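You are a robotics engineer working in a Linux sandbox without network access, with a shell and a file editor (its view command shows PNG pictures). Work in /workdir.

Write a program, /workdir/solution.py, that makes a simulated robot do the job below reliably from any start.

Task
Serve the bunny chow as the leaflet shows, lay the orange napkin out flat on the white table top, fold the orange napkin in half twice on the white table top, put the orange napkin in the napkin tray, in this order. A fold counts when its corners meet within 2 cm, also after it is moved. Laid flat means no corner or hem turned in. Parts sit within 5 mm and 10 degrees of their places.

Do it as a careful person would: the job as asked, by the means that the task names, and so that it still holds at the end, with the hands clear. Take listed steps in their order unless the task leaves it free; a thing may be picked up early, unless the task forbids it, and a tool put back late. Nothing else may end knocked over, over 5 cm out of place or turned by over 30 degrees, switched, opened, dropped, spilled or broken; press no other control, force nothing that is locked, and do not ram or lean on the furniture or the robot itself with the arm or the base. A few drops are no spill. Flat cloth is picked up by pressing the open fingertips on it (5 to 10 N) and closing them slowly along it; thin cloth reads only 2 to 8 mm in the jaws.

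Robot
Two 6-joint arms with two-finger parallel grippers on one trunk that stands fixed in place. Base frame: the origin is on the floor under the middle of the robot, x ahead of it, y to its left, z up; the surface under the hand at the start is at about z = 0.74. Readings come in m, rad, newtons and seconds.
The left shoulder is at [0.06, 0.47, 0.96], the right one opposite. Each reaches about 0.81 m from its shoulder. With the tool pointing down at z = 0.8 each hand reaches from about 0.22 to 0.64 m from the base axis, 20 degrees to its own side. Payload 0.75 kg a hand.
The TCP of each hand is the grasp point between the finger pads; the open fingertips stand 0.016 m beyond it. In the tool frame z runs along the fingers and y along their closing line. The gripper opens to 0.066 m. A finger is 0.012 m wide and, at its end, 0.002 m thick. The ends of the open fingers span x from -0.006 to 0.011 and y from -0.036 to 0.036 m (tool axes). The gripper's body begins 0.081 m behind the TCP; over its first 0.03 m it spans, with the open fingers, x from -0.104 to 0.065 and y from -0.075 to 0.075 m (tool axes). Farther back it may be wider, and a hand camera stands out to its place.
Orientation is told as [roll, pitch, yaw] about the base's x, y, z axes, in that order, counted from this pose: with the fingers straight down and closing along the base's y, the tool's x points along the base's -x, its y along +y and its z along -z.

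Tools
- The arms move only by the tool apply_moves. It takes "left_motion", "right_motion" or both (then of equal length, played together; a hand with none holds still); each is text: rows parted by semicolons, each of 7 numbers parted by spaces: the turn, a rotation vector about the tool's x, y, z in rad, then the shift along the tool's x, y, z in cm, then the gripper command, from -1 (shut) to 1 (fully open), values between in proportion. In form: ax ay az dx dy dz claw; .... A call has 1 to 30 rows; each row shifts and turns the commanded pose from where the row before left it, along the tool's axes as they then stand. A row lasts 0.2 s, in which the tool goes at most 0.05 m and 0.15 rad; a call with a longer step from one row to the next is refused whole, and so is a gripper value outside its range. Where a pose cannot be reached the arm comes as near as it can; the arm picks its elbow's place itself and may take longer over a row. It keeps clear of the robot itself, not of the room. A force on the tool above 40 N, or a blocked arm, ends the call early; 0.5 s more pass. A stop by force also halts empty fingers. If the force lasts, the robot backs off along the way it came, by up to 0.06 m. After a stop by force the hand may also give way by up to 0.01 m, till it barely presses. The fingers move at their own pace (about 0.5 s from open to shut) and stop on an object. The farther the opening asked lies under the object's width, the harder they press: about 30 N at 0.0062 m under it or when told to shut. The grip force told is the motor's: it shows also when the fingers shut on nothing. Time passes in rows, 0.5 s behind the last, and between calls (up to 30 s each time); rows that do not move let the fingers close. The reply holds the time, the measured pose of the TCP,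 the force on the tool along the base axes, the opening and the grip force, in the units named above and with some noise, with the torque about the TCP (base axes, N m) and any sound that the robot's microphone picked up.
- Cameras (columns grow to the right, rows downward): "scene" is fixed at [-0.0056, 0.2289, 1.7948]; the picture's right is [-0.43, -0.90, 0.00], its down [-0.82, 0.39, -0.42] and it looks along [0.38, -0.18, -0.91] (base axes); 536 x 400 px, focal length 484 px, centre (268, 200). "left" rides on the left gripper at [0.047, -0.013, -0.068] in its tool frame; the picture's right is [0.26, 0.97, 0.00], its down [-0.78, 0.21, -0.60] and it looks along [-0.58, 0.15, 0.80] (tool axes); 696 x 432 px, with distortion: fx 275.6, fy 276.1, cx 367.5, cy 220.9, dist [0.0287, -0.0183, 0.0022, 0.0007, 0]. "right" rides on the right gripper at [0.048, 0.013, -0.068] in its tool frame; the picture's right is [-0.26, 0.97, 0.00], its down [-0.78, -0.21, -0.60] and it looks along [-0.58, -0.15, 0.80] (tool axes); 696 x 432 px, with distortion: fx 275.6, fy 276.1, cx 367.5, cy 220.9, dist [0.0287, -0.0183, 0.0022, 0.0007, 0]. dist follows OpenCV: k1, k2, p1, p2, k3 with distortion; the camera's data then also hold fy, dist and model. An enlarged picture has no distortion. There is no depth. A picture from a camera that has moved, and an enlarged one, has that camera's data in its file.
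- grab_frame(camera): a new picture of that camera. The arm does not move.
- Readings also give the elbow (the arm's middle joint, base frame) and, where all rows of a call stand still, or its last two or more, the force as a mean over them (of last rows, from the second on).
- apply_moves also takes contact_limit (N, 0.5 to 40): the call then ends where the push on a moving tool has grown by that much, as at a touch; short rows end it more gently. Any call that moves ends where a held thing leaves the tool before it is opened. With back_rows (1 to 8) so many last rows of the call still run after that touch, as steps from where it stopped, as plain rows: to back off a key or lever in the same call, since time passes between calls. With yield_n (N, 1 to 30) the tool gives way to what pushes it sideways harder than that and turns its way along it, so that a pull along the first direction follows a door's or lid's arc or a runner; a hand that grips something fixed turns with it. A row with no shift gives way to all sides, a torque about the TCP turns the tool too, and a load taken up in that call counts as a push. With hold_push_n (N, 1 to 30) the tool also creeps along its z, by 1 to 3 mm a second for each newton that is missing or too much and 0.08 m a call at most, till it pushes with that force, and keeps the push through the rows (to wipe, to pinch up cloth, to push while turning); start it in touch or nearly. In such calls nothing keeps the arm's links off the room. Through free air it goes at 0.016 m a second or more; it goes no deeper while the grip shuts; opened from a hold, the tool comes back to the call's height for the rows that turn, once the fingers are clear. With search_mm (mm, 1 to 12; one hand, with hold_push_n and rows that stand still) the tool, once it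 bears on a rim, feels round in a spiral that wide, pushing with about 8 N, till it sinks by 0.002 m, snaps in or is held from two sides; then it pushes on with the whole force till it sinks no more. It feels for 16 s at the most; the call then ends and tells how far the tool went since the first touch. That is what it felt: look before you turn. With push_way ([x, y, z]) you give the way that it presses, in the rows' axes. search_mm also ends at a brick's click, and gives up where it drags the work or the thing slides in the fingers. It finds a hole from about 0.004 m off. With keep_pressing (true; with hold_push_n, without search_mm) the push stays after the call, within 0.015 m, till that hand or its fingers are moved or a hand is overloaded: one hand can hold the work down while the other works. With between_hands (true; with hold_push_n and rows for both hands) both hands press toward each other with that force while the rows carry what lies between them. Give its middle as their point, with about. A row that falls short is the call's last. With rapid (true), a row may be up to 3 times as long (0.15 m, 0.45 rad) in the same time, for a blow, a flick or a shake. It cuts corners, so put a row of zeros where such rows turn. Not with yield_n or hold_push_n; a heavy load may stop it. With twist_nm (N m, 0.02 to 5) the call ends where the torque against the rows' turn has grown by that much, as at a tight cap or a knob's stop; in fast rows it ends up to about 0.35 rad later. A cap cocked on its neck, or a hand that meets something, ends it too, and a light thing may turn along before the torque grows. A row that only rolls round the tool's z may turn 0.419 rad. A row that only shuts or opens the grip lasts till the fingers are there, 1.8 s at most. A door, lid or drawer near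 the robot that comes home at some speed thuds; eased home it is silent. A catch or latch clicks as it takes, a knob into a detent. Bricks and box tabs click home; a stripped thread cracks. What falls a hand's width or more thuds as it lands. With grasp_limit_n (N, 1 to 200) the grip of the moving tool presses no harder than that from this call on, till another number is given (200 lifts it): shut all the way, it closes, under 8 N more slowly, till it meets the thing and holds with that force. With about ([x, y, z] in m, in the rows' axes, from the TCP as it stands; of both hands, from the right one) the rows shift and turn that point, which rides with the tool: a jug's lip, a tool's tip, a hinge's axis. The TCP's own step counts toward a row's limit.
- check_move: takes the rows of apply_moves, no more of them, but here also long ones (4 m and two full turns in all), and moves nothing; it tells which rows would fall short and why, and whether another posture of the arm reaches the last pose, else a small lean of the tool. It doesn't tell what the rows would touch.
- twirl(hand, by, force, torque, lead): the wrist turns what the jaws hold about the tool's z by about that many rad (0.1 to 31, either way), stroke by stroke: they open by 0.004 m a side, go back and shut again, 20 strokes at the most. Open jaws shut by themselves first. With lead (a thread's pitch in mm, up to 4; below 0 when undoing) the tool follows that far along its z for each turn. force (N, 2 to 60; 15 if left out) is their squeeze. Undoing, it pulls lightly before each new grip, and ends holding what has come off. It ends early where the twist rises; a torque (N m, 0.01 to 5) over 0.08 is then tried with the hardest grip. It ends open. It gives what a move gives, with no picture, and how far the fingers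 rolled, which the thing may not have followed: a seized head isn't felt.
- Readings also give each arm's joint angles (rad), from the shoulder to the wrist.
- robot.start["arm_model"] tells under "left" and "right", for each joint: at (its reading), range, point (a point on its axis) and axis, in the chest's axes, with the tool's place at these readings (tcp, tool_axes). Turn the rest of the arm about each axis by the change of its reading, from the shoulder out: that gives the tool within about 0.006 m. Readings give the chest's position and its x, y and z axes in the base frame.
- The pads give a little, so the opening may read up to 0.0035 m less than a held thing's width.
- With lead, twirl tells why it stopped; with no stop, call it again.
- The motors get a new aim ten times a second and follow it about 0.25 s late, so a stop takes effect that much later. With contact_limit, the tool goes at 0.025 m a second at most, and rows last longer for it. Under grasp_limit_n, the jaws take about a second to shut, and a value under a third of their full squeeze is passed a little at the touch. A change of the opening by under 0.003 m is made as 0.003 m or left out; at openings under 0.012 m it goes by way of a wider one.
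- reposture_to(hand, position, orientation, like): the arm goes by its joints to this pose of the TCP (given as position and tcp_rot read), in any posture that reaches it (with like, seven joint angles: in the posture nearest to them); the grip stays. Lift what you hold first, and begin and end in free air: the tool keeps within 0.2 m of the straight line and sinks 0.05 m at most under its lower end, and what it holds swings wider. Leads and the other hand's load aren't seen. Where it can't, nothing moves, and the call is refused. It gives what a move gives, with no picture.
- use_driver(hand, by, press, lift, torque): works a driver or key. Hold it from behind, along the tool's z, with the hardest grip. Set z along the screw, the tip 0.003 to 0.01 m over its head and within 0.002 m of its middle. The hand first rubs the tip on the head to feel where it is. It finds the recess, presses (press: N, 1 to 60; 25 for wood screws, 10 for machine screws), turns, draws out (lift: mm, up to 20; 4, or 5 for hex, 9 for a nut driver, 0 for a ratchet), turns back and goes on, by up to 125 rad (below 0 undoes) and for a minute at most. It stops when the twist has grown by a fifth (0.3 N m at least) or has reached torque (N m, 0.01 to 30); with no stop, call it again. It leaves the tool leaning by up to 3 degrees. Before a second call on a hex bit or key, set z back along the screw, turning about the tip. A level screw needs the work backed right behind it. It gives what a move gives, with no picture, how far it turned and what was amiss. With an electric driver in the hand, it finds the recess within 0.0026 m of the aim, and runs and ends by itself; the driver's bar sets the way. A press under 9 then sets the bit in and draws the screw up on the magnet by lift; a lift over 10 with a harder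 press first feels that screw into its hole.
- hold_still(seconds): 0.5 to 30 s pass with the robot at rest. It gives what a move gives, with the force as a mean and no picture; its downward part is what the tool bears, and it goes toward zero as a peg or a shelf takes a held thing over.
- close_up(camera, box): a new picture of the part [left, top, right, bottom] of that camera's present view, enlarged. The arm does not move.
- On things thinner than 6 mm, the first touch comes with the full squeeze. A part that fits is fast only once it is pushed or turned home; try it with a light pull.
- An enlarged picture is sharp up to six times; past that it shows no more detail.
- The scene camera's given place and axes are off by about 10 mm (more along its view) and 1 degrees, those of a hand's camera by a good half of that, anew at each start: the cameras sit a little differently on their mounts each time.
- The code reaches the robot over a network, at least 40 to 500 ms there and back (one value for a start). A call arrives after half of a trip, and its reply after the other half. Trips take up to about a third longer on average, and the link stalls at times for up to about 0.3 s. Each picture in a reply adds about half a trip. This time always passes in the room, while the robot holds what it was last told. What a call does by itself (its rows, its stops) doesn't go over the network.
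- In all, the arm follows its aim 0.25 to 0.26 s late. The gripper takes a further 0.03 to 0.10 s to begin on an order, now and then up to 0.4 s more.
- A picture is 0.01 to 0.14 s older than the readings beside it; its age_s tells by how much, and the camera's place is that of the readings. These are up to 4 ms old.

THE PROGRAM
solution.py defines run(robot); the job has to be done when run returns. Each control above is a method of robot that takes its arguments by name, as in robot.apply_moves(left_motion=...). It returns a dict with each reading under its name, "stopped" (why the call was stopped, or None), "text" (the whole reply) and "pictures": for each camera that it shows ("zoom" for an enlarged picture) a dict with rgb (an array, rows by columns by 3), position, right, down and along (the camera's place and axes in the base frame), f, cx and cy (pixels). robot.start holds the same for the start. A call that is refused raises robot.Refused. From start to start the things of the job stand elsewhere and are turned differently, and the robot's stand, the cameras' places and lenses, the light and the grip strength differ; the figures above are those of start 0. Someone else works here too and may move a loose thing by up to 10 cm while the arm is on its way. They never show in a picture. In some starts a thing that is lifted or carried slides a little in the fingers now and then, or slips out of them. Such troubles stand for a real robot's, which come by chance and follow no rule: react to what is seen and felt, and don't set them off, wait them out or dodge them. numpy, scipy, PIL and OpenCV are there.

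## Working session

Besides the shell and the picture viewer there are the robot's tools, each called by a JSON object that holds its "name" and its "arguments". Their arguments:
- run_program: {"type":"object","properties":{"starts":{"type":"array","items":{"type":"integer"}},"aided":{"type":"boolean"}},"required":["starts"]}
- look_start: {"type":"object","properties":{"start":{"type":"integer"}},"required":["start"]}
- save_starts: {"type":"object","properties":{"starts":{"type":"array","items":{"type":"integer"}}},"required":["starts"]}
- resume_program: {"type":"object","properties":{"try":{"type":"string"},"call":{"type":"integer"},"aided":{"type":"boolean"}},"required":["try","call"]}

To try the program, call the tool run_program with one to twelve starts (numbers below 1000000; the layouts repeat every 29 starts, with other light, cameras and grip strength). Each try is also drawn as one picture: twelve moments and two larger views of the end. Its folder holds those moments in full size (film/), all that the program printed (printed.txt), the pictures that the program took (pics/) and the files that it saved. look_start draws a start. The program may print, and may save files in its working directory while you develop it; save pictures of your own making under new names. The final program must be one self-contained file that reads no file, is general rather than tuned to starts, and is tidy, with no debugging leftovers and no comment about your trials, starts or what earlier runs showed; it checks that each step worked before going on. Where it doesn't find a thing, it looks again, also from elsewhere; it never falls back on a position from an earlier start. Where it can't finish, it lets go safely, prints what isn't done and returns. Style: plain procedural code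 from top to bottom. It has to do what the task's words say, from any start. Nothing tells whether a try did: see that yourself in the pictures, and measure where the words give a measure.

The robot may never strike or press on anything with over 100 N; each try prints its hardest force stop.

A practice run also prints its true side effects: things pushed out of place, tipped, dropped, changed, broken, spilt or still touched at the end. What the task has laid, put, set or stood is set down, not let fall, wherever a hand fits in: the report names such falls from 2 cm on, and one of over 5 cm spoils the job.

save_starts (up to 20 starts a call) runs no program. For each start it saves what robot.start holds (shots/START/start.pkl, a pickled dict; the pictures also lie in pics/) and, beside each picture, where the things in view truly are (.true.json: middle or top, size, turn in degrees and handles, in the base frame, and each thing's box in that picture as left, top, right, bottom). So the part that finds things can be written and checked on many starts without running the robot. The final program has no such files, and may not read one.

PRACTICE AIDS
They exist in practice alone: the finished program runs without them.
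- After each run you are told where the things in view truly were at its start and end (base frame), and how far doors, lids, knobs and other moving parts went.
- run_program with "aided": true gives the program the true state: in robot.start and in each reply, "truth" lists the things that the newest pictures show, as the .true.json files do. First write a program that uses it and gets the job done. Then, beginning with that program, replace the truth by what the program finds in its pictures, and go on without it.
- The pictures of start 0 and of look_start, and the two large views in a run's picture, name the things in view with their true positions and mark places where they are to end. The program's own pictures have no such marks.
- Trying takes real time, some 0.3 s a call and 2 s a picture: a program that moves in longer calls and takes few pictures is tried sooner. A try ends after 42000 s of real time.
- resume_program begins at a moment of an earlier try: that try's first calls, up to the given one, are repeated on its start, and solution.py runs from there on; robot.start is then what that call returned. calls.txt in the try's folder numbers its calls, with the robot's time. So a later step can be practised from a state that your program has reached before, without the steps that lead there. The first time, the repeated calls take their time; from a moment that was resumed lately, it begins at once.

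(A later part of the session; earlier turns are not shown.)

```bash
cd /workdir && ls && cat build.sh dev_hooks.py e1.py && cat src/p1_arms.py
```

```text
D0.pkl
D15.pkl
D17.pkl
D8.pkl
__pycache__
build.sh
cal.py
cams4.pkl
dev_hooks.py
dv.py
e1.py
lib.py
mont.py
pics
runs
shots
solution.py
src
start0
t1.py
t10.py
t2.py
t3.py
t4.py
t4b.py
t5.py
t6.py
t7.py
t8.py
t9.py
v
xl.py
#!/bin/bash
# build.sh [experiment file]: concatenates the sources into solution.py
cd /workdir
if [ -n "$1" ]; then cat src/p*.py dev_hooks.py "$@" > solution.py; else cat src/p*.py > solution.py; fi
cat src/p*.py > lib.py; python3 -m py_compile solution.py


# ---- development hooks
import pickle as _pk, time as _time, copy as _copy
np.set_printoptions(precision=4, suppress=True, linewidth=170)
_LOG = []
_mv = make_view
def make_view(hand, picture):
    v = _mv(hand, picture)
    _LOG.append(dict(hand=hand, picture=picture, reply={k: x for k, x in JOB['reply'].items() if k != 'pictures'}, arm=_copy.deepcopy(ARM), place=_copy.deepcopy(PLACE), tag=JOB.get('tag')))
    v['n'] = len(_LOG) - 1
    return v
def truth(name):
    for t in JOB['reply'].get('truth', []) + JOB['robot'].start.get('truth', []):
        if name in t['name'] and 'centre' in t: return t
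def dump():
    _pk.dump(dict(log=_LOG, arm=ARM, place=PLACE, start=JOB['robot'].start, job={k: v for k, v in JOB.items() if k not in ('robot', 'reply')}), open('log.pkl', 'wb'))
def run(robot):
    t=_time.time();begin(robot)
    try:
        views=survey()
        for n in('board','tray'): print(n,PLACE[n][:2],np.degrees(PLACE[n][2]),truth(n)['centre'],truth(n)['yaw'])
        for h in HANDS: f=ARM[h]['fault'];print(h,np.degrees(f[:6]).round(1),(f[6:12]*1e3).round(1),np.degrees(f[12:]).round(1))
        print('real',_time.time()-t)
    finally: dump()
"""Serve the bunny chow, spread the napkin, fold it twice and put it in its tray.

Lengths are in metres, angles in radians.  A pose of a hand is
[x, y, z, roll, pitch, yaw], with x, y, z the point between its fingertips.
"""
import cv2
import numpy as np
from scipy import ndimage
from scipy.optimize import least_squares
from scipy.spatial.transform import Rotation

HANDS = ("left", "right")
SIDE = {"left": 1.0, "right": -1.0}
TABLE = 0.74
OPENING = 0.066
TIP = np.array([0.0035, 0.0, 0.016])
DOWN = np.diag([-1.0, 1.0, -1.0])
FLANGE = np.array([[0.0, 0.0, 1.0], [0.0, 1.0, 0.0], [-1.0, 0.0, 0.0]])
UPPER_ARM, ELBOW_BEND, FOREARM, WRIST = np.hypot(0.3, 0.06), np.arctan2(0.06, 0.3), 0.3, 0.2
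JOINT_LOW = np.array([-2.9, -1.7, 0.2, -2.0, 0.22, -2.9])
JOINT_HIGH = np.array([2.9, 1.15, 2.95, 2.0, 2.1, 2.9])
# The least lead that overcomes each joint's friction, forward and backward.
LEAD_UP = np.array([0.0015, 0.005, 0.002, -1.0, -1.0, -1.0])
LEAD_DOWN = np.array([-0.0015, -0.009, -0.005, 1.0, 1.0, 1.0])

JOB = {}     # the robot, its last reply and the steps that are done
ARM = {}     # for each hand: its calibration and what it was last told
PLACE = {}   # for each thing: [x, y, yaw], as last seen


# ---------------------------------------------------------------- geometry

def turn(axis, angle):
    """Rotation matrices about the x (0), y (1) or z (2) axis."""
    angle = np.asarray(angle, float)
    i, j = (axis + 1) % 3, (axis + 2) % 3
    m = np.zeros(angle.shape + (3, 3))
    m[..., axis, axis] = 1.0
    m[..., i, i] = m[..., j, j] = np.cos(angle)
    m[..., j, i] = np.sin(angle)
    m[..., i, j] = -np.sin(angle)
    return m


def spin(vector):
    return Rotation.from_rotvec(vector).as_matrix()


def spin_of(matrix):
    return Rotation.from_matrix(matrix).as_rotvec()


def wrap(angle, period=2 * np.pi):
    return (angle + period / 2) % period - period / 2


def length(v):
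    return np.linalg.norm(v, axis=-1)


def unit(v):
    return v / np.maximum(length(v), 1e-9)[..., None]


def heading(v):
    return np.arctan2(v[..., 1], v[..., 0])


def way(angle):
    return np.stack([np.cos(angle), np.sin(angle)], -1)


def at_height(xy, z):
    xy = np.asarray(xy, float)[..., :2]
    return np.concatenate([xy, np.broadcast_to(z, xy.shape[:-1])[..., None]], -1)


def attitude(pose):
    """The tool's axes (as columns) at these poses."""
    return turn(2, pose[..., 5]) @ turn(1, pose[..., 4]) @ turn(0, pose[..., 3]) @ DOWN


def make_pose(hand, point, axes):
    """The pose with this point and these axes, its yaw on the turn the wrist can take."""
    pose = np.r_[point, Rotation.from_matrix(axes @ DOWN).as_euler("xyz")]
    outward = bearing(hand, point)
    pose[5] = outward + wrap(pose[5] - outward)
    return pose


def raised(pose, by):
    return pose + np.array([0, 0, by, 0, 0, 0])


def other(hand):
    return "right" if hand == "left" else "left"


# ---------------------------------------------------------------- arms

def bearing(hand, point):
    return heading(np.asarray(point)[..., :2] - ARM[hand]["shoulder"][:2])


def forward(hand, q):
    """TCP and tool axes for these joint angles."""
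    waist = turn(2, q[..., 0])
    upper = waist @ turn(1, q[..., 1] + ELBOW_BEND)
    fore = waist @ turn(1, q[..., 1] + q[..., 2] - np.pi / 2)
    axes = fore @ turn(0, q[..., 3]) @ turn(1, q[..., 4]) @ turn(0, q[..., 5]) @ FLANGE
    tcp = UPPER_ARM * upper[..., 2] + FOREARM * fore[..., 0] + WRIST * axes[..., 2]
    return ARM[hand]["shoulder"] + tcp, axes


def inverse(hand, tcp, axes):
    """Joint angles, elbow up; a pose beyond reach gives a nearly stretched arm."""
    w = tcp - WRIST * axes[..., 2] - ARM[hand]["shoulder"]
    span = np.minimum(length(w), UPPER_ARM + FOREARM - 1e-4)
    rise = np.arctan2(length(w[..., :2]), w[..., 2])
    upper = rise - np.arccos((UPPER_ARM ** 2 + span ** 2 - FOREARM ** 2) / (2 * UPPER_ARM * span))
    fore = np.arctan2(UPPER_ARM * np.cos(upper) - span * np.cos(rise),
                      span * np.sin(rise) - UPPER_ARM * np.sin(upper))
    m = np.swapaxes(turn(2, heading(w)) @ turn(1, fore), -1, -2) @ axes @ FLANGE.T
    return np.stack([heading(w), upper - ELBOW_BEND, fore - upper + ELBOW_BEND + np.pi / 2,
                     np.arctan2(m[..., 1, 0], -m[..., 2, 0]), np.arccos(np.clip(m[..., 0, 0], -1, 1)),
                     np.arctan2(m[..., 0, 1], m[..., 0, 2])], -1)


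def joints_for(hand, pose):
    """The joint readings at which the fingertips truly are at this pose."""
    fault, axes = ARM[hand]["fault"], attitude(pose)
    return inverse(hand, pose[..., :3] - axes @ TIP - fault[6:9], axes) - fault[:6]


def true_tool(hand, q, fault):
    """True TCP and axes at these readings.  A fault holds the six joint offsets,
    the shift of the arm's foot, and the shift and turn of the hand's camera."""
    tcp, axes = forward(hand, q + fault[:6])
    return tcp + fault[6:9], axes


def reachable(hand, pose):
    q = joints_for(hand, pose)
    bend = q[..., 2] + ARM[hand]["fault"][2]
    return ((q > JOINT_LOW) & (q < JOINT_HIGH)).all(-1) & (bend > 0.34)


def read_tool(hand, reply):
    angles = np.r_[0.0, 0.0, 0.0, reply[hand + "_tcp_rot"]]
    return np.array(reply[hand + "_position"], float), attitude(angles)


def read_joints(hand):
    return inverse(hand, *read_tool(hand, JOB["reply"]))


def where(hand):
    """The pose at which the fingertips are now."""
    tcp, axes = true_tool(hand, read_joints(hand), ARM[hand]["fault"])
    return make_pose(hand, tcp + axes @ TIP, axes)


def gap(hand):
    return JOB["reply"][hand + "_finger_gap"]


def begin(robot):
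    for state in (JOB, ARM, PLACE):
        state.clear()
    JOB.update(robot=robot, reply=robot.start, done=[])
    for hand in HANDS:
        tcp, axes = read_tool(hand, robot.start)
        picture = robot.start["pictures"][hand]
        shoulder = np.add(robot.start["chest position"], robot.start["arm_model"][hand]["point"][1])
        ARM[hand] = dict(shoulder=shoulder, fault=np.zeros(15), lead=np.zeros(6), aim=(tcp, axes),
                         opening=gap(hand), white=None, drifted=False,
                         mount=(axes.T @ (picture["position"] - tcp), axes.T @ camera_axes(picture)))
        ARM[hand]["goal"] = where(hand)


def play(paths, **options):
    """Run rows of [pose, opening] for one or both hands.  True if nothing stopped them."""
    count = max(len(path) for path in paths.values())
    for first in range(0, count, 30):
        motions, aims = {}, {}
        for hand, path in paths.items():
            arm = ARM[hand]
            part = np.asarray(path)[np.minimum(np.arange(first, min(first + 30, count)), len(path) - 1)]
            aims[hand] = [arm["aim"], *zip(*forward(hand, joints_for(hand, part[:, :6]) + arm["lead"]))]
            rows = [np.r_[spin_of(a.T @ b), a.T @ (q - p) * 100, np.clip(2 * opening / OPENING - 1, -1, 1)]
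                    for (p, a), (q, b), opening in zip(aims[hand], aims[hand][1:], part[:, 6])]
            motions[hand + "_motion"] = ";".join(" ".join("%.5f" % v for v in row) for row in rows)
            arm["goal"], arm["opening"] = part[-1, :6], part[-1, 6]
        reply = JOB["reply"] = JOB["robot"].apply_moves(**motions, **options)
        for hand in paths:
            arm = ARM[hand]
            arm["aim"] = aims[hand][-1]
            if reply["stopped"] or "hold_push_n" in options or any(k.startswith(hand + " hand") for k in reply):
                arm.update(aim=read_tool(hand, reply), goal=where(hand), lead=np.zeros(6), drifted=True)
        if reply["stopped"]:
            return False
    return True


def line(start, end, count, opening):
    """Rows from one pose to another that set off and arrive gently."""
    s = np.arange(1, count + 1) / count
    s = 0.5 * s + 0.25 * (1 - np.cos(np.pi * s))
    return np.c_[start + s[:, None] * (end - start), np.full(count, opening)]


def glide(routes, pace=0.03, opening=None, fine=False, **options):
    """Take the hands together through their lists of poses, by pace per row.
    A fine move keeps the lead that was learnt against the joints' friction."""
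    routes = {hand: np.vstack([ARM[hand]["goal"], route]) for hand, route in routes.items()}
    paths = {hand: [] for hand in routes}
    for leg in range(max(len(route) for route in routes.values()) - 1):
        ends = {hand: route[np.minimum([leg, leg + 1], len(route) - 1)] for hand, route in routes.items()}
        count = max(max(length(b[:3] - a[:3]) / pace, length(b[3:] - a[3:]) / min(0.1, 5 * pace))
                    for a, b in ends.values())
        for hand, (a, b) in ends.items():
            width = ARM[hand]["opening"] if opening is None else opening
            paths[hand].extend(line(a, b, int(count) + 1, width))
    if not fine:
        for hand in routes:
            ARM[hand]["lead"] = np.zeros(6)
    return play(paths, **options)


def learn_lead(hand):
    """Let the command run ahead of each joint by as much as that joint trails it."""
    arm, q = ARM[hand], read_joints(hand)
    miss = joints_for(hand, arm["goal"]) - q
    lag = arm["lead"] + miss
    lead = np.where(miss > 0.0015, np.maximum(lag, LEAD_UP), np.where(miss < -0.0015, np.minimum(lag, LEAD_DOWN), lag))
    arm["lead"] = np.clip(lead, -0.06, 0.06)


def trim(hands, sideways=0.001, upward=0.002, tries=4):
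    """Correct these hands until their fingertips are at their goals."""
    for _ in range(tries):
        misses = {hand: where(hand) - ARM[hand]["goal"] for hand in hands}
        astray = [hand for hand, miss in misses.items()
                  if length(miss[:2]) > sideways or abs(miss[2]) > upward or length(wrap(miss[3:])) > 0.015]
        if not astray:
            return
        for hand in astray:
            learn_lead(hand)
        glide({hand: ARM[hand]["goal"] for hand in astray}, fine=True)


def renew_aim(hand):
    """After a touch the commanded pose is known only roughly: set it anew, in free air."""
    arm = ARM[hand]
    if arm["drifted"]:
        tcp, axes = arm["aim"]
        try:
            JOB["reply"] = JOB["robot"].reposture_to(
                hand=hand, position=tcp.tolist(), like=JOB["reply"][hand + "_joint angles"],
                orientation=Rotation.from_matrix(axes @ DOWN).as_euler("xyz").tolist())
            arm["drifted"] = False
        except JOB["robot"].Refused:
            pass


def set_opening(hands, opening, rows=1, **options):
    """Move the fingers to this opening in so many rows, with the hands still."""
    steps = np.arange(1, rows + 1) / rows
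    return play({hand: [np.r_[ARM[hand]["goal"], gap(hand) + s * (opening - gap(hand))] for s in steps]
                 for hand in hands}, **options)


def rest_pose(hand):
    return np.array([0.3, 0.46 * SIDE[hand], 1.0, 0.0, 0.0, 0.0])
```

```bash
cd /workdir && cat src/p2_sight.py
```

```text
# ---------------------------------------------------------------- pictures

def camera_axes(picture):
    u, _, v = np.linalg.svd(np.array([picture["right"], picture["down"], picture["along"]], float).T)
    return u @ v


def camera_at(hand, tcp, axes, fault):
    """Place and axes of a hand's camera when its tool is here."""
    offset, mounted = ARM[hand]["mount"]
    return tcp + axes @ (offset + fault[9:12]), axes @ spin(fault[12:15]) @ mounted


def project(view, points):
    local = (points - view["eye"]) @ view["axes"]
    return local[..., :2] / np.maximum(local[..., 2:], 1e-4) * view["focal"] + view["centre"]


def ground_point(view, pixels, z):
    """Where the rays through these pixels meet the level z."""
    ray = at_height((np.asarray(pixels, float) - view["centre"]) / view["focal"], 1.0) @ view["axes"].T
    return view["eye"] + ray * (z - view["eye"][2]) / np.minimum(ray[..., 2:], -1e-3)


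def sample(image, pixels, outside=np.nan):
    pixels = np.clip(pixels, -9, 9999).astype(np.float32)
    return cv2.remap(image, pixels[..., 0], pixels[..., 1], cv2.INTER_LINEAR, borderValue=(outside,) * 3)


def finger_points(opening, sign, back):
    """The four corners of a finger's cross-section, so far behind its end (tool frame)."""
    inner, outer = opening / 2 + 0.092 * back, opening / 2 + 0.0017 + 0.407 * back
    near, far, z = 0.0085 + 0.204 * back, -0.0014 - 0.352 * back, TIP[2] - back
    return np.array([[near, sign * outer, z], [near, sign * inner, z], [far, sign * inner, z], [far, sign * outer, z]])


def place_view(view):
    """Work out where a picture was taken from, and which part of it the fingers leave free."""
    hand, fault = view["hand"], ARM[view["hand"]]["fault"]
    tcp, axes = true_tool(hand, view["joints"], fault)
    view["eye"], view["axes"] = camera_at(hand, tcp, axes, fault)
    view["tool"] = (tcp + axes @ TIP, axes)
    free = view["inside"].copy()
    for sign in (-1, 1):
        wedge = np.vstack([finger_points(view["gap"], sign, back) for back in (0.0, 0.07)])
        root = np.vstack([finger_points(view["gap"], sign, back) for back in (0.033, 0.07)])
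        root = np.vstack([root, finger_points(view["gap"] + 0.03, sign, 0.047), finger_points(view["gap"] + 0.05, sign, 0.06)])
        for points in (wedge, root):
            outline = cv2.convexHull(np.clip(project(view, tcp + points @ axes.T), -3000, 3000).astype(np.int32))
            cv2.fillConvexPoly(free, outline, 0)
    view["free"] = cv2.erode(free, np.ones((7, 7), np.uint8)) > 0
    return view


def table_colour(rgb, cast):
    """The colour of the white table in this picture; cast is its hue, if that is known."""
    pixels = cv2.blur(rgb, (5, 5))[::4, ::4].reshape(-1, 3) + 1.0
    if cast is not None:
        grey = np.ptp(np.log(pixels / cast), axis=1) < 0.07
        pixels = pixels[grey] if grey.mean() > 0.1 else pixels
    colour = np.median(pixels[pixels[:, 2] >= np.percentile(pixels[:, 2], 75)], 0)
    return colour if cast is None else cast / cast[1] * colour[1]


def make_view(hand, picture):
    """A hand camera's picture, freed of distortion and measured against the table's colour.
    'tone' holds brightness, redness and yellowness as differences, 'hue' as log ratios."""
    focal = np.array([picture["f"], picture.get("fy", picture["f"])], float)
    centre = np.array([picture["cx"], picture["cy"]], float)
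    matrix = np.array([[focal[0], 0, centre[0]], [0, focal[1], centre[1]], [0, 0, 1]])
    dist = np.array(picture.get("dist", np.zeros(5)), float)
    rgb = cv2.undistort(picture["rgb"], matrix, dist)
    inside = (cv2.undistort(np.full(rgb.shape[:2], 255, np.uint8), matrix, dist) == 255).astype(np.uint8)
    white = table_colour(rgb, ARM[hand]["white"])
    level = (cv2.GaussianBlur(rgb.astype(np.float32), (0, 0), 0.7) / white).astype(np.float32)
    mix = np.array([[0, 1, 0], [1, -1, 0], [0, 1, -1]], np.float32)
    offset, mounted = ARM[hand]["mount"]
    axes = camera_axes(picture) @ mounted.T
    return place_view(dict(hand=hand, rgb=rgb, inside=inside, focal=focal, centre=centre, gap=gap(hand), white=white,
                           tone=cv2.transform(level, mix), hue=cv2.transform(np.log(level + 0.045), mix),
                           joints=inverse(hand, picture["position"] - axes @ offset, axes)))


def look(hand):
    return make_view(hand, JOB["robot"].grab_frame(camera=hand)["pictures"][hand])


def between(value, low, high, soft):
    return np.clip(np.minimum(value - low, high - value) / soft + 0.5, 0, 1)


def likeness(view, stuff):
    """From 0 to 1: how much each pixel looks like this stuff; NaN where the fingers are."""
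    light, red, yellow = np.moveaxis(view["hue"], -1, 0)
    if stuff == "table":
        like = between(np.hypot(red, yellow), -1, 0.055, 0.04) * between(light, -0.9, 9, 0.3)
    elif stuff == "dark wood":
        like = between(red, 0.07, 0.36, 0.06) * between(yellow - red, -0.25, 0.03, 0.06) * between(light, -9, -0.35, 0.2)
    elif stuff == "pale wood":
        like = between(red, 0.09, 0.29, 0.05) * between(yellow - red, 0.07, 0.33, 0.06) * between(light, -1.1, 9, 0.2)
    elif stuff == "bread":
        like = between(red, 0.012, 0.1, 0.025) * between(yellow, 0.075, 0.25, 0.04) * between(light, -0.7, 9, 0.2)
    elif stuff == "orange":
        like = between(red, 0.28, 9, 0.1) * between(yellow, 0.3, 9, 0.1) * between(light, -1.3, 9, 0.2)
    elif stuff == "chutney":
        like = between(red, 0.15, 9, 0.1) * between(red - yellow, 0.1, 9, 0.1) * between(light, -9, -0.9, 0.3)
    else:
        like = between(red, -0.09, -0.008, 0.016) * between(yellow, 0.04, 0.2, 0.03) * between(light, -0.7, 9, 0.2)
    return np.where(view["free"], like, np.nan).astype(np.float32)


def grid(low, high, step):
    """Points of a level grid: rows run along x, columns along y."""
    return np.stack(np.meshgrid(*(np.arange(a, b, step) for a, b in zip(low, high)), indexing="ij"), -1)


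def from_above(views, images, points):
    """The mean of what the pictures show at these points; NaN where none shows them."""
    total = weight = 0.0
    for view, image in zip(views, images):
        seen = sample(image, project(view, points))
        steep = (unit(view["eye"] - points)[..., 2] ** 4) * ~np.isnan(seen) * ~behind_leaflet(view["eye"], points)
        total, weight = total + np.nan_to_num(seen) * steep, weight + steep
    return np.where(weight > 0.02, total / np.maximum(weight, 1e-9), np.nan).astype(np.float32)


# ---------------------------------------------------------------- the things' shapes

def rounded(half_x, half_y, radius, centre=(0.0, 0.0)):
    """A rectangle with round corners, anticlockwise; a circle where all three sizes agree."""
    angles = (np.arange(4)[:, None] + np.linspace(0, 1, 7)) * np.pi / 2
    corners = np.array([[1, 1], [-1, 1], [-1, -1], [1, -1]]) * [half_x - radius, half_y - radius]
    points = (corners[:, None] + radius * way(angles)).reshape(-1, 2) + centre
    return points[length(points - np.roll(points, 1, 0)) > 1e-6]


def circle(radius, centre=(0.0, 0.0)):
    return rounded(radius, radius, radius, centre)


def edge_points(loop, contrast, step):
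    """Rows of [point, direction, contrast] along a closed anticlockwise loop in space.
    The contrast weighs how brightness, redness and yellowness differ inside from outside."""
    ends = np.vstack([loop, loop[:1]])
    run = np.r_[0, np.cumsum(length(np.diff(ends, axis=0)))]
    along = np.arange(step / 2, run[-1], step)
    piece = np.searchsorted(run, along) - 1
    direction = unit(ends[piece + 1] - ends[piece])
    points = ends[piece] + direction * (along - run[piece])[:, None]
    return np.c_[points, direction, np.tile(contrast, (len(along), 1))]


def as_seen(eye, points, z=0.0):
    """Where these points appear on the level z."""
    return eye[:2] + (points[:, :2] - eye[:2]) * ((eye[2] - z) / np.maximum(eye[2] - points[:, 2:3], 1e-3))


def silhouette(eye, *rings):
    """The outline of the convex body spanned by these (loop, height) rings."""
    points = np.vstack([at_height(loop, z) for loop, z in rings])
    return points[cv2.convexHull(as_seen(eye, points).astype(np.float32), returnPoints=False)[:, 0]]


def depth_in(loop, points):
    """How far these level points lie inside a loop; below 0 outside."""
    loop = (np.asarray(loop)[:, :2] * 1000).astype(np.float32)
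    return np.array([cv2.pointPolygonTest(loop, (1000.0 * x, 1000.0 * y), True) for x, y in points]) / 1000


BOARD_TOP = 0.016
SPOON_SLOT = np.array([(-0.0177, -0.063), (0.0515, -0.063), (0.0515, -0.0726), (0.097, -0.0726),
                       (0.097, -0.0394), (0.0515, -0.0394), (0.0515, -0.049), (-0.0177, -0.049)])
# The leaflet's steps in their order, with each part's place on the board.
SEATS = {"loaf": (-0.064, 0.0), "plug": (-0.064, 0.0), "chutney": (0.076, 0.05), "carrot": (0.012, 0.05),
         "raita": (0.044, -0.004), "spoon": (0.0397, -0.056)}
DISHES = ("chutney", "carrot", "raita")
FOOTPRINT = {"board": rounded(0.112, 0.083, 0.01), "tray": rounded(0.098, 0.098, 0.012),
             "loaf": rounded(0.029, 0.038, 0.004), "plug": rounded(0.02, 0.028, 0.005),
             **{dish: circle(0.0225) for dish in DISHES}}


def edges_of(name, eye):
    """The edges of a thing that show from this eye, in the thing's frame (origin under its middle)."""
    if name == "board":
        hollows = [rounded(0.0302, 0.0392, 0.0001, SEATS["loaf"]), SPOON_SLOT] + [circle(0.0202, SEATS[d]) for d in DISHES]
        return np.vstack([edge_points(silhouette(eye, (FOOTPRINT[name], 0.0), (FOOTPRINT[name], BOARD_TOP)), (-4, 0, 0), 0.004)]
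                         + [edge_points(at_height(loop, BOARD_TOP), (-10, 0, 0), 0.004) for loop in hollows])
    if name == "tray":
        return edge_points(silhouette(eye, (FOOTPRINT[name] * 0.985, 0.002), (FOOTPRINT[name], 0.0266)), (0, 0, 7), 0.005)


# ---------------------------------------------------------------- fitting shapes to pictures

def find_edges(view, tone, points, directions, contrasts, reach):
    """Search across each expected edge.  Gives the pixel found, the edge's normal and its strength."""
    pixels = project(view, points)
    along = unit(project(view, points + 0.001 * directions) - pixels)
    normal = np.c_[-along[:, 1], along[:, 0]]
    steps = np.arange(-reach - 1.5, reach + 1.6, 0.5)
    probes = pixels[:, None] + normal[:, None] * steps[:, None]
    profile = sum(sample(tone, probes + side * along[:, None]) for side in (-1.2, 0.0, 1.2)) / 3
    profile = (profile * contrasts[:, None]).sum(-1)
    drop, steps = profile[:, :-4] - profile[:, 4:], steps[2:-2]
    shown = ~np.isnan(drop[:, len(steps) // 2])
    drop = np.nan_to_num(drop)
    peak = (drop[:, 1:-1] >= drop[:, :-2]) & (drop[:, 1:-1] >= drop[:, 2:])
    best = (peak * np.sqrt(np.clip(drop[:, 1:-1], 0, 2)) * (1 - 0.5 * (steps[1:-1] / reach) ** 2)).argmax(1) + 1
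    before, top, after = (drop[np.arange(len(best)), best + k] for k in (-1, 0, 1))
    offset = steps[best] + np.clip(0.25 * (before - after) / np.minimum(before - 2 * top + after, -1e-6), -0.5, 0.5)
    strength = np.where((top > 0.25) & (top >= before) & (top >= after), np.minimum(top, 1.0), 0.0)
    return pixels + normal * offset[:, None], normal, strength * shown, shown


def fit_shape(view, shape, origin, axes, spread, reaches=(8, 4, 2, 2), free=None):
    """Shift and turn a shape (a function of the eye, giving edge rows) onto a picture.
    The spread says how far it may go along and about its own axes.  Gives its origin and axes,
    the share of its visible edges that were met, their number, and the fit's information."""
    tone = np.where((view["free"] if free is None else free)[..., None], view["tone"], np.nan).astype(np.float32)
    prior, moved = np.diag(1 / np.square(spread)), np.zeros(6)
    for reach in reaches:
        edges = shape(axes.T @ (view["eye"] - origin))
        found, normal, strength, shown = find_edges(view, tone, origin + edges[:, :3] @ axes.T,
                                                    edges[:, 3:6] @ axes.T, edges[:, 6:], reach)
        for _ in range(4):
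            points = origin + edges[:, :3] @ axes.T
            local = (points - view["eye"]) @ view["axes"]
            depth = np.maximum(local[:, 2:], 0.01)
            pull = normal * view["focal"] / depth
            pull = np.c_[pull, -(pull * local[:, :2] / depth).sum(1)] @ view["axes"].T @ axes
            jacobian = np.c_[pull, np.cross(edges[:, :3], pull)]
            miss = ((found - project(view, points)) * normal).sum(1) * shown
            scale = max(0.5, reach / 4)
            weight = strength / (1 + (miss / scale) ** 2) / scale ** 2 / 4
            information = jacobian.T @ (jacobian * weight[:, None])
            step = np.linalg.solve(information + prior, jacobian.T @ (weight * miss) - prior @ moved)
            origin, axes, moved = origin + axes @ step[:3], axes @ spin(step[3:]), moved + step
    met = int(((strength > 0) & (np.abs(miss) < 1.0)).sum())
    return dict(origin=origin, axes=axes, share=met / max(shown.sum(), 1), met=met, information=information)


def fit_thing(view, name, origin, axes, spread, **options):
    return fit_shape(view, lambda eye: edges_of(name, eye), origin, axes, spread, **options)


def lying_at(place):
    return at_height(place, TABLE), turn(2, place[2])


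def place_of(fit):
    return np.r_[fit["origin"][:2], heading(fit["axes"][:, 0])]


# For each thing, its patches of colour: (stuff, height, loop, the stuff around it or None, width of that margin).
PATCHES = {"board": [("dark wood", BOARD_TOP, FOOTPRINT["board"], "table", 0.025)],
           "tray": [("pale wood", 0.02, FOOTPRINT["tray"], "table", 0.025)]}


def spot(views, name, low, high):
    """The place in this area where the pictures look most like the thing, and a score up to 1."""
    size = length(FOOTPRINT[name]).max()
    step = 0.004 if size > 0.1 else 0.002
    half = int((size + 0.03) / step)
    points = grid(np.asarray(low) - half * step, np.asarray(high) + half * step, step)
    layers = []
    for stuff, z, loop, around, width in PATCHES[name]:
        inner, outer = (from_above(views, [likeness(view, s) for view in views], at_height(points, TABLE + z))
                        for s in (stuff, around or stuff))
        layers.append((np.nan_to_num(inner, nan=0.3), np.nan_to_num(outer if around else 1 - outer, nan=0.5), loop, width))
    best = (-1.0, None)
    period = {"spoon": 2 * np.pi, "tray": np.pi / 2}.get(name, 0.1 if name in DISHES else np.pi)
    for yaw in np.arange(0, period, 0.1):
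        score = 1.0
        for inner, outer, loop, width in layers:
            mask = np.zeros((2 * half + 1,) * 2, np.uint8)
            cv2.fillPoly(mask, [np.round(((loop @ turn(2, yaw)[:2, :2].T)[:, ::-1] / step + half) * 16).astype(np.int32)], 1, shift=4)
            away = cv2.distanceTransform(1 - mask, cv2.DIST_L2, 3) * step
            for image, kernel in ((inner, mask), (outer, (away > step) & (away < width))):
                score = score * cv2.matchTemplate(image, (kernel / kernel.sum()).astype(np.float32), cv2.TM_CCORR)
        row, column = np.unravel_index(score.argmax(), score.shape)
        if score[row, column] > best[0]:
            best = (float(score[row, column]), np.r_[points[row + half, column + half], yaw])
    return best[1], best[0]


def behind_leaflet(eye, points):
    return np.zeros(points.shape[:-1], bool)
```

```bash
cd /workdir && cat src/p3_survey.py; cat mont.py
```

```text
# ---------------------------------------------------------------- calibration

FAULT_SPREAD = np.r_[0.02, 0.012, 0.012, 0.05, 0.04, 0.06, 0.008, 0.008, 0.008, [0.012] * 3, [0.01] * 3]
LOOSE = np.array([0.03, 0.03, 0.02, 0.1, 0.1, 0.15])


def finger_edges():
    rows = []
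    for sign in (-1, 1):
        end, near, far = (finger_points(OPENING, sign, back) for back in (0.0, 0.03, 0.045))
        for a, b, count in ((near[0], end[0], 14), (end[1], end[2], 7), (end[2], far[2], 14)):
            points = a + np.linspace(0.15, 0.85, count)[:, None] * (b - a)
            rows.append(np.c_[points, np.tile(np.r_[sign * unit(b - a), -4, 0, 0], (count, 1))])
    return np.vstack(rows)


def sighting(view, name, fit, floor):
    """A fit, kept as the shape's pose in the camera's frame with a matrix that weighs errors in it."""
    spread = np.linalg.inv(fit["information"] + np.diag(1 / LOOSE ** 2)) + np.diag(np.square(floor))
    return dict(hand=view["hand"], joints=view["joints"], name=name, weigh=np.linalg.inv(np.linalg.cholesky(spread)),
                origin=view["axes"].T @ (fit["origin"] - view["eye"]), axes=view["axes"].T @ fit["axes"])


def sight_fingers(hand, views):
    """Find the open fingers, which stay dark in all pictures; they show where the camera truly sits."""
    tone = np.zeros_like(views[0]["tone"])
    tone[..., 0] = np.minimum(np.max([view["tone"][..., 0] for view in views], 0), 0.7)
    view = dict(views[0], tone=tone, eye=ARM[hand]["mount"][0], axes=ARM[hand]["mount"][1])
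    edges, shifts = finger_edges(), np.arange(-0.03, 0.0301, 0.002)
    shifts = np.stack(np.meshgrid(shifts, shifts, shifts), -1).reshape(-1, 1, 3)
    pixels = project(view, edges[:, :3] + shifts)
    across = 4 * unit(project(view, edges[:, :3] + 0.001 * edges[:, 3:6] + shifts) - pixels)[..., ::-1] * [-1, 1]
    light = cv2.GaussianBlur(tone[..., 0], (0, 0), 2.5)
    score = (sample(light, pixels + across, 0.3) - sample(light, pixels - across, 0.3)).mean(1)
    fit = fit_shape(view, lambda eye: edges, shifts[score.argmax(), 0], np.eye(3), [0.01] * 3 + [0.012] * 3,
                    free=view["inside"] > 0)
    return sighting(view, "fingers", fit, [0.0001] * 3 + [0.004, 0.004, 0.002]) if fit["share"] > 0.7 else None


def calibrate(sightings):
    """Find both arms' faults, with the places of the board and the tray, from all sightings.
    Gives each sighting's remaining error."""
    names = sorted({s["name"] for s in sightings} - {"fingers"})

    def errors(x):
        rows = []
        for s in sightings:
            fault = x[:15] if s["hand"] == "left" else x[15:30]
            if s["name"] == "fingers":
                tool = origin, axes = np.zeros(3), np.eye(3)
            else:
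                tool = true_tool(s["hand"], s["joints"], fault)
                origin, axes = lying_at(x[30:].reshape(-1, 3)[names.index(s["name"])])
            eye, camera = camera_at(s["hand"], *tool, fault)
            rows.append(s["weigh"] @ np.r_[axes.T @ (eye + camera @ s["origin"] - origin), spin_of(axes.T @ camera @ s["axes"])])
        return np.array(rows)

    def cost(x):
        rows = errors(x)
        return np.r_[(rows / (1 + (rows ** 2).sum(1, keepdims=True) / 25) ** 0.25).ravel(), x[:30] / np.tile(FAULT_SPREAD, 2)]

    start = np.concatenate([ARM[hand]["fault"] for hand in HANDS] + [PLACE[name] for name in names])
    x = least_squares(cost, start, x_scale=0.01, max_nfev=20, ftol=1e-4).x
    for hand, fault in zip(HANDS, (x[:15], x[15:30])):
        aimed = joints_for(hand, ARM[hand]["goal"])
        ARM[hand]["fault"] = fault
        tcp, axes = true_tool(hand, aimed, fault)
        ARM[hand]["goal"] = make_pose(hand, tcp + axes @ TIP, axes)
    PLACE.update(zip(names, x[30:].reshape(-1, 3)))
    return length(errors(x))


def sight_thing(view, name):
    """Measure the board or the tray in one picture, near where it is thought to lie."""
    guess, score = spot([view], name, PLACE[name][:2] - 0.04, PLACE[name][:2] + 0.04)
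    guess[2] = PLACE[name][2] + wrap(guess[2] - PLACE[name][2], np.pi if name == "board" else np.pi / 2)
    fit = max((fit_thing(view, name, *lying_at(place), LOOSE, reaches=(16, 10, 6, 3, 2, 2)) for place in (PLACE[name], guess)),
              key=lambda fit: fit["met"])
    if fit["met"] < (130 if name == "board" else 90) or fit["share"] < 0.55:
        return []
    return [sighting(view, name, fit, [0.0003] * 3 + [0.002] * 3 if name == "board" else [0.001] * 3 + [0.006] * 3)]


def aim_camera(hand, target, distance, angles):
    """Poses with these angles that show the target in the free part of the hand's picture."""
    poses = np.c_[np.zeros((len(angles), 3)), angles]
    axes = attitude(poses)
    offset, mounted = camera_at(hand, np.zeros(3), np.eye(3), ARM[hand]["fault"])
    ray = mounted @ unit(np.array([0.0, -0.42, 1.0]))
    poses[:, :3] = target - axes @ (offset + distance * ray - TIP)
    return poses


def calibration_poses(hand, name, count):
    """Poses as unlike each other as may be, all of which show this thing."""
    target = at_height(PLACE[name], TABLE)
    angles = np.stack(np.meshgrid([-0.35, 0, 0.35], np.arange(-0.7, 0.6, 0.2),
                                  bearing(hand, target) + np.arange(-1.8, 1.9, 0.45)), -1).reshape(-1, 3)
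    poses = np.vstack([aim_camera(hand, target, distance, angles) for distance in (0.26, 0.33)])
    poses = poses[reachable(hand, poses) & (poses[:, 2] > 0.9) & (poses[:, 0] > 0.22) & (poses[:, 0] < 0.44)]
    joints = joints_for(hand, poses) * [2, 2, 2, 1, 1, 0.6]
    chosen = [int(np.abs(poses[:, 3:5]).sum(1).argmin())] if len(poses) else []
    while 0 < len(chosen) < min(count, len(poses)):
        chosen.append(int(length(joints[:, None] - joints[chosen]).min(1).argmax()))
    return list(poses[chosen][np.argsort(poses[chosen, 5])])


def overview_poses(hand, shift=0.0):
    side = SIDE[hand]
    return [np.array([x, side * y + shift, z, 0.0, pitch, -0.26 * side])
            for x, y, z, pitch in ((0.28, 0.3, 1.06, 0.15), (0.39, 0.22, 1.06, 0.05), (0.46, 0.32, 1.06, -0.15))]


def overview(hands, shift=0.0):
    """Pictures of the whole table from high up."""
    views = []
    for step in range(3):
        glide({hand: overview_poses(hand, shift * SIDE[hand])[step] for hand in hands}, opening=OPENING)
        views += [look(hand) for hand in hands]
    return views


def survey():
    """Look over the table and calibrate both arms on the fingers, the board and the tray."""
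    views = overview(HANDS)
    for hand in HANDS:
        ARM[hand]["white"] = np.median([view["white"] for view in views if view["hand"] == hand], 0)
    sightings = [sight_fingers(hand, [view for view in views if view["hand"] == hand]) for hand in HANDS]
    calibrate(sightings)
    views = [place_view(view) for view in views]
    for hand, name in (("right", "board"), ("left", "tray")):
        own = [view for view in views if view["hand"] == hand]
        PLACE[name], score = spot(own, name, (0.15, -0.7), (0.6, 0.8))
        print(name, PLACE[name], score)
        if name == "board":
            turned = [PLACE[name] + [0, 0, half] for half in (0, np.pi)]
            PLACE[name] = max(turned, key=lambda place: sum(
                fit_thing(view, name, *lying_at(place), LOOSE, reaches=(10, 6, 3, 2))["met"] for view in own))
        for view in own:
            sightings += sight_thing(view, name)
    print(calibrate(sightings).round(1))
    for plan in ({"right": ("board", 6), "left": ("tray", 4)}, {"left": ("board", 3)}):
        poses = {hand: calibration_poses(hand, *plan[hand]) if hand in plan else [rest_pose(hand)] for hand in HANDS}
        for step in range(max(len(p) for p in poses.values())):
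            glide({hand: poses[hand][step] for hand in HANDS if step < len(poses[hand])})
            for hand in plan:
                if step < len(poses[hand]):
                    views.append(look(hand))
                    sightings += sight_thing(views[-1], plan[hand][0])
        print(calibrate(sightings).round(1))
    return [place_view(view) for view in views]
import sys,cv2,numpy as np
def mont(ims,cols,path,scale=1.0,labels=None):
    ims=[cv2.resize(i,None,fx=scale,fy=scale,interpolation=cv2.INTER_AREA if scale<1 else cv2.INTER_CUBIC) if scale!=1 else i.copy() for i in ims]
    h=max(i.shape[0] for i in ims);w=max(i.shape[1] for i in ims)
    rows=(len(ims)+cols-1)//cols
    M=np.zeros((rows*h,cols*w,3),np.uint8)
    for k,i in enumerate(ims):
        if i.ndim==2: i=np.dstack([i]*3)
        i=np.ascontiguousarray(i)
        if labels: cv2.putText(i,str(labels[k]),(4,16),0,0.55,(0,255,0),2)
        M[k//cols*h:k//cols*h+i.shape[0],k%cols*w:k%cols*w+i.shape[1]]=i
    cv2.imwrite(path,M)
if __name__=='__main__':
    out=sys.argv[1];cols=int(sys.argv[2]);sc=float(sys.argv[3]);fs=sys.argv[4:]
    mont([cv2.imread(f) for f in fs],cols,out,sc,[f.split('/')[-3][-8:]+'/'+f.split('/')[-1][:-4] if f.count('/')>1 else f for f in fs])
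```

View /workdir/start0/pics/000_scene.png

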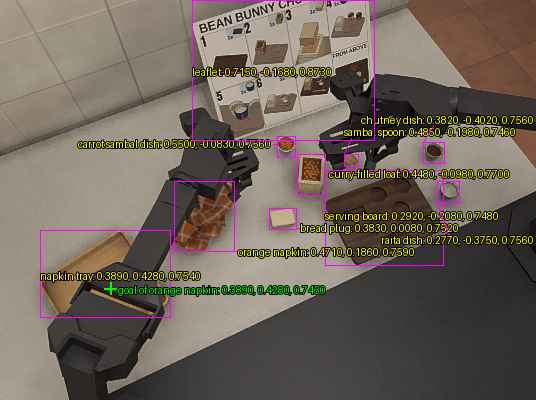

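```bash
cd /workdir && cat xl.py | head -80; ls runs; cat shots/0/pics/*scene*.true.json 2>/dev/null | head -c 3000; ls shots/0 shots/0/pics
```

```text
# experiment helpers
from dv import *
import time
S={}
def ori(yaw,pitch=0,roll=0): return Rot.from_euler('xyz',[roll,pitch,yaw]).as_matrix()@R0
def init(robot):
    S['robot']=robot;S['r']=robot.start;S['log']=[];S['n']=0
    S['cmd']={h:rpose(robot.start,h) for h in('left','right')}
    S['g']={h:(1 if robot.start[h+'_finger_gap']>.06 else -1 if robot.start[h+'_finger_gap']<.012 else robot.start[h+'_finger_gap']/.033-1) for h in('left','right')}
def truth(name):
    return [t for t in S['r']['truth'] if t['name']==name][0]
def play(paths,**kw):
    n=max(len(v) for v in paths.values())
    for i in range(0,n,30):
        a={}
        for h,P in paths.items():
            p,R=S['cmd'][h];rows=[]
            for k in range(i,min(n,i+30)):
                p1,R1,g=P[min(k,len(P)-1)]
                rows.append(' '.join(f'{v:.5f}' for v in[*Rot.from_matrix(R.T@R1).as_rotvec(),*(R.T@(p1-p)*100),g]));p,R=p1,R1
            a[h+'_motion']=';'.join(rows);S['cmd'][h]=(p,R);S['g'][h]=g
        r=S['r']=S['robot'].apply_moves(**a,**kw)
        S.setdefault('moves',[]).append((dict(S['cmd']),{k:v for k,v in r.items() if k not in('truth','pictures')},list(paths)))
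        if r['stopped'] or 'hold_push_n' in kw:
            print('  stopped:',r['stopped'])
            for h in paths: S['cmd'][h]=rpose(r,h)
            break
    for h in paths:
        ex=[k for k in r if k.startswith(h+' hand')]
        if ex: print('  OFF',h,S['cmd'][h][0],rpose(r,h)[0],[(k,r[k]) for k in ex]);S['cmd'][h]=rpose(r,h)
    return r
def seg(a,b,g,n):
    w=Rot.from_matrix(a[1].T@b[1]).as_rotvec()
    return [(a[0]+(b[0]-a[0])*k/n,a[1]@Rot.from_rotvec(w*k/n).as_matrix(),g) for k in range(1,n+1)]
def go(step=.03,**kw):
    T={h:kw.pop(h) for h in('left','right') if h in kw};n=1;B={}
    for h,t in T.items():
        a=S['cmd'][h];p=a[0] if t[0] is None else np.array(t[0],float);R=a[1] if len(t)<2 or t[1] is None else t[1]
        B[h]=(p,R,t[2] if len(t)>2 else S['g'][h])
        n=max(n,int(np.ceil(max(np.linalg.norm(p-a[0])/step,np.linalg.norm(Rot.from_matrix(a[1].T@R).as_rotvec())/.14)-1e-6)))
    return play({h:seg(S['cmd'][h],B[h],B[h][2],n) for h in T},**kw)
def st(h,tag=''):
    r=S['r'];print(tag,h,r['time'],r[h+'_position'],r[h+'_wrist_force'],r[h+'_finger_gap'],r[h+'_grasp_force'])
def nap(tag=''):
    n=truth('orange napkin');C=np.array(n['own_corners'])
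    print(tag,'nap',n['own_corners'],n['lies_open'],n['top_z'],np.round([np.linalg.norm(C[a]-C[(a+1)%4]) for a in range(4)],3));return C
def shot(c,box=None,name=None):
    r=S['robot'].grab_frame(camera=c) if box is None else S['robot'].close_up(camera=c,box=box)
    p=r['pictures'][c if box is None else 'zoom'];S['n']+=1
    cv2.imwrite(f"x{S['n']:02d}_{name or c}.png",p['rgb'][...,::-1]);S['log'].append((c,S['r'],r));return mkcam(p)
def zoom(P,rad=.25,name=None):
    c=S.setdefault('scene',None) or mkcam(S['robot'].grab_frame(camera='scene')['pictures']['scene']);S['scene']=c
    u,v=proj(c,P);s=rad*c['fx']/np.linalg.norm(c['p']-P)
    return shot('scene',[int(max(0,u-s*1.34)),int(max(0,v-s)),int(min(536,u+s*1.34)),int(min(400,v+s))],name)
def pinch(h,p,R,op=0.,force=7,n=8):
    p=np.array(p,float)
    go(**{h:([p[0],p[1],.80],R,op)})
    go(**{h:([p[0],p[1],.768],R,op)},step=.015)
    a=S['cmd'][h]
    play({h:[(*a,op)]*6},hold_push_n=force);st(h,'touch')
    a=S['cmd'][h]
    play({h:[(*a,op+(-1-op)*k/n) for k in range(1,n+1)]+[(*a,-1)]*2},hold_push_n=force);st(h,'pinched')
003_start5
004_start4
005_start7
006_start8
007_start0
007_start15
007_start17
007_start8
008_start4
009_start15
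009_start17
{"time_s": 0.0, "things": [{"name": "serving board", "centre": [0.292, -0.208, 0.748], "size": [0.224, 0.166, 0.016], "yaw": -93.0, "tilt": 0, "foot_top_z": [0.74, 0.756], "box": [325, 170, 443, 265]}, {"name": "curry-filled loaf", "centre": [0.448, -0.098, 0.77], "size": [0.058, 0.076, 0.06], "yaw": 59.0, "tilt": 0, "foot_top_z": [0.74, 0.8], "box": [297, 154, 325, 195]}, {"name": "bread plug", "centre": [0.383, 0.008, 0.752], "size": [0.04, 0.056, 0.024], "yaw": -14.0, "tilt": 0, "foot_top_z": [0.74, 0.764], "box": [269, 208, 296, 229]}, {"name": "sambal spoon", "centre": [0.485, -0.198, 0.746], "size": [0.111, 0.03, 0.012], "yaw": -155.0, "tilt": 0, "foot_top_z": [0.74, 0.752], "box": [344, 154, 358, 166]}, {"name": "carrot sambal dish", "centre": [0.55, -0.083, 0.756], "size": [0.045, 0.045, 0.032], "yaw": 143.0, "tilt": 0, "foot_top_z": [0.74, 0.772], "box": [277, 136, 295, 157]}, {"name": "chutney dish", "centre": [0.382, -0.402, 0.756], "size": [0.045, 0.045, 0.032], "yaw": -6.0, "tilt": 0, "foot_top_z": [0.74, 0.772], "box": [423, 142, 444, 163]}, {"name": "raita dish", "centre": [0.277, -0.375, 0.756], "size": [0.045, 0.045, 0.032], "yaw": -136.0, "tilt": 0, "foot_top_z": [0.74, 0.772], "box": [437, 181, 459, 202]}, {"name": "orange napkin", "centre": [0.471, 0.186, 0.759], "corners": [[0.577, 0.158, 0.744], [0.531, 0.258, 0.743], [0.391, 0.2, 0.741], [0.506, 0.051, 0.741]], "top_z": 0.805, "own_corners": [[0.447, 0.205, 0.741], [0.422, 0.133, 0.749], [0.506, 0.051, 0.741], [0.531, 0.258, 0.743]], "lies_open": 0.28, "box": [174, 181, 234, 251]}, {"name": "tray", "top": [0.389, 0.428, 0.745], "size": [0.195, 0.195], "yaw": -78.0}, {"name": "napkin tray", "centre": [0.389, 0.428, 0.754], "size": [0.205, 0.205, 0.028], "yaw": -78.0, "tilt": 0, "foot_top_z":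 [0.74, 0.768], "box": [40, 230, 170, 317]}, {"name": "leaflet", "centre": [0.715, -0.168, 0.873], "size": [0.42, 0.193, 0.265], "yaw": -92.0, "tilt": 0, "foot_top_z": [0.74, 1.005], "box": [192, 0, 374, 140]}]}shots/0:
pics
start.pkl

shots/0/pics:
000_left.json
000_left.png
000_left.true.json
000_right.json
000_right.png
000_right.true.json
000_scene.json
000_scene.png
000_scene.true.json
```

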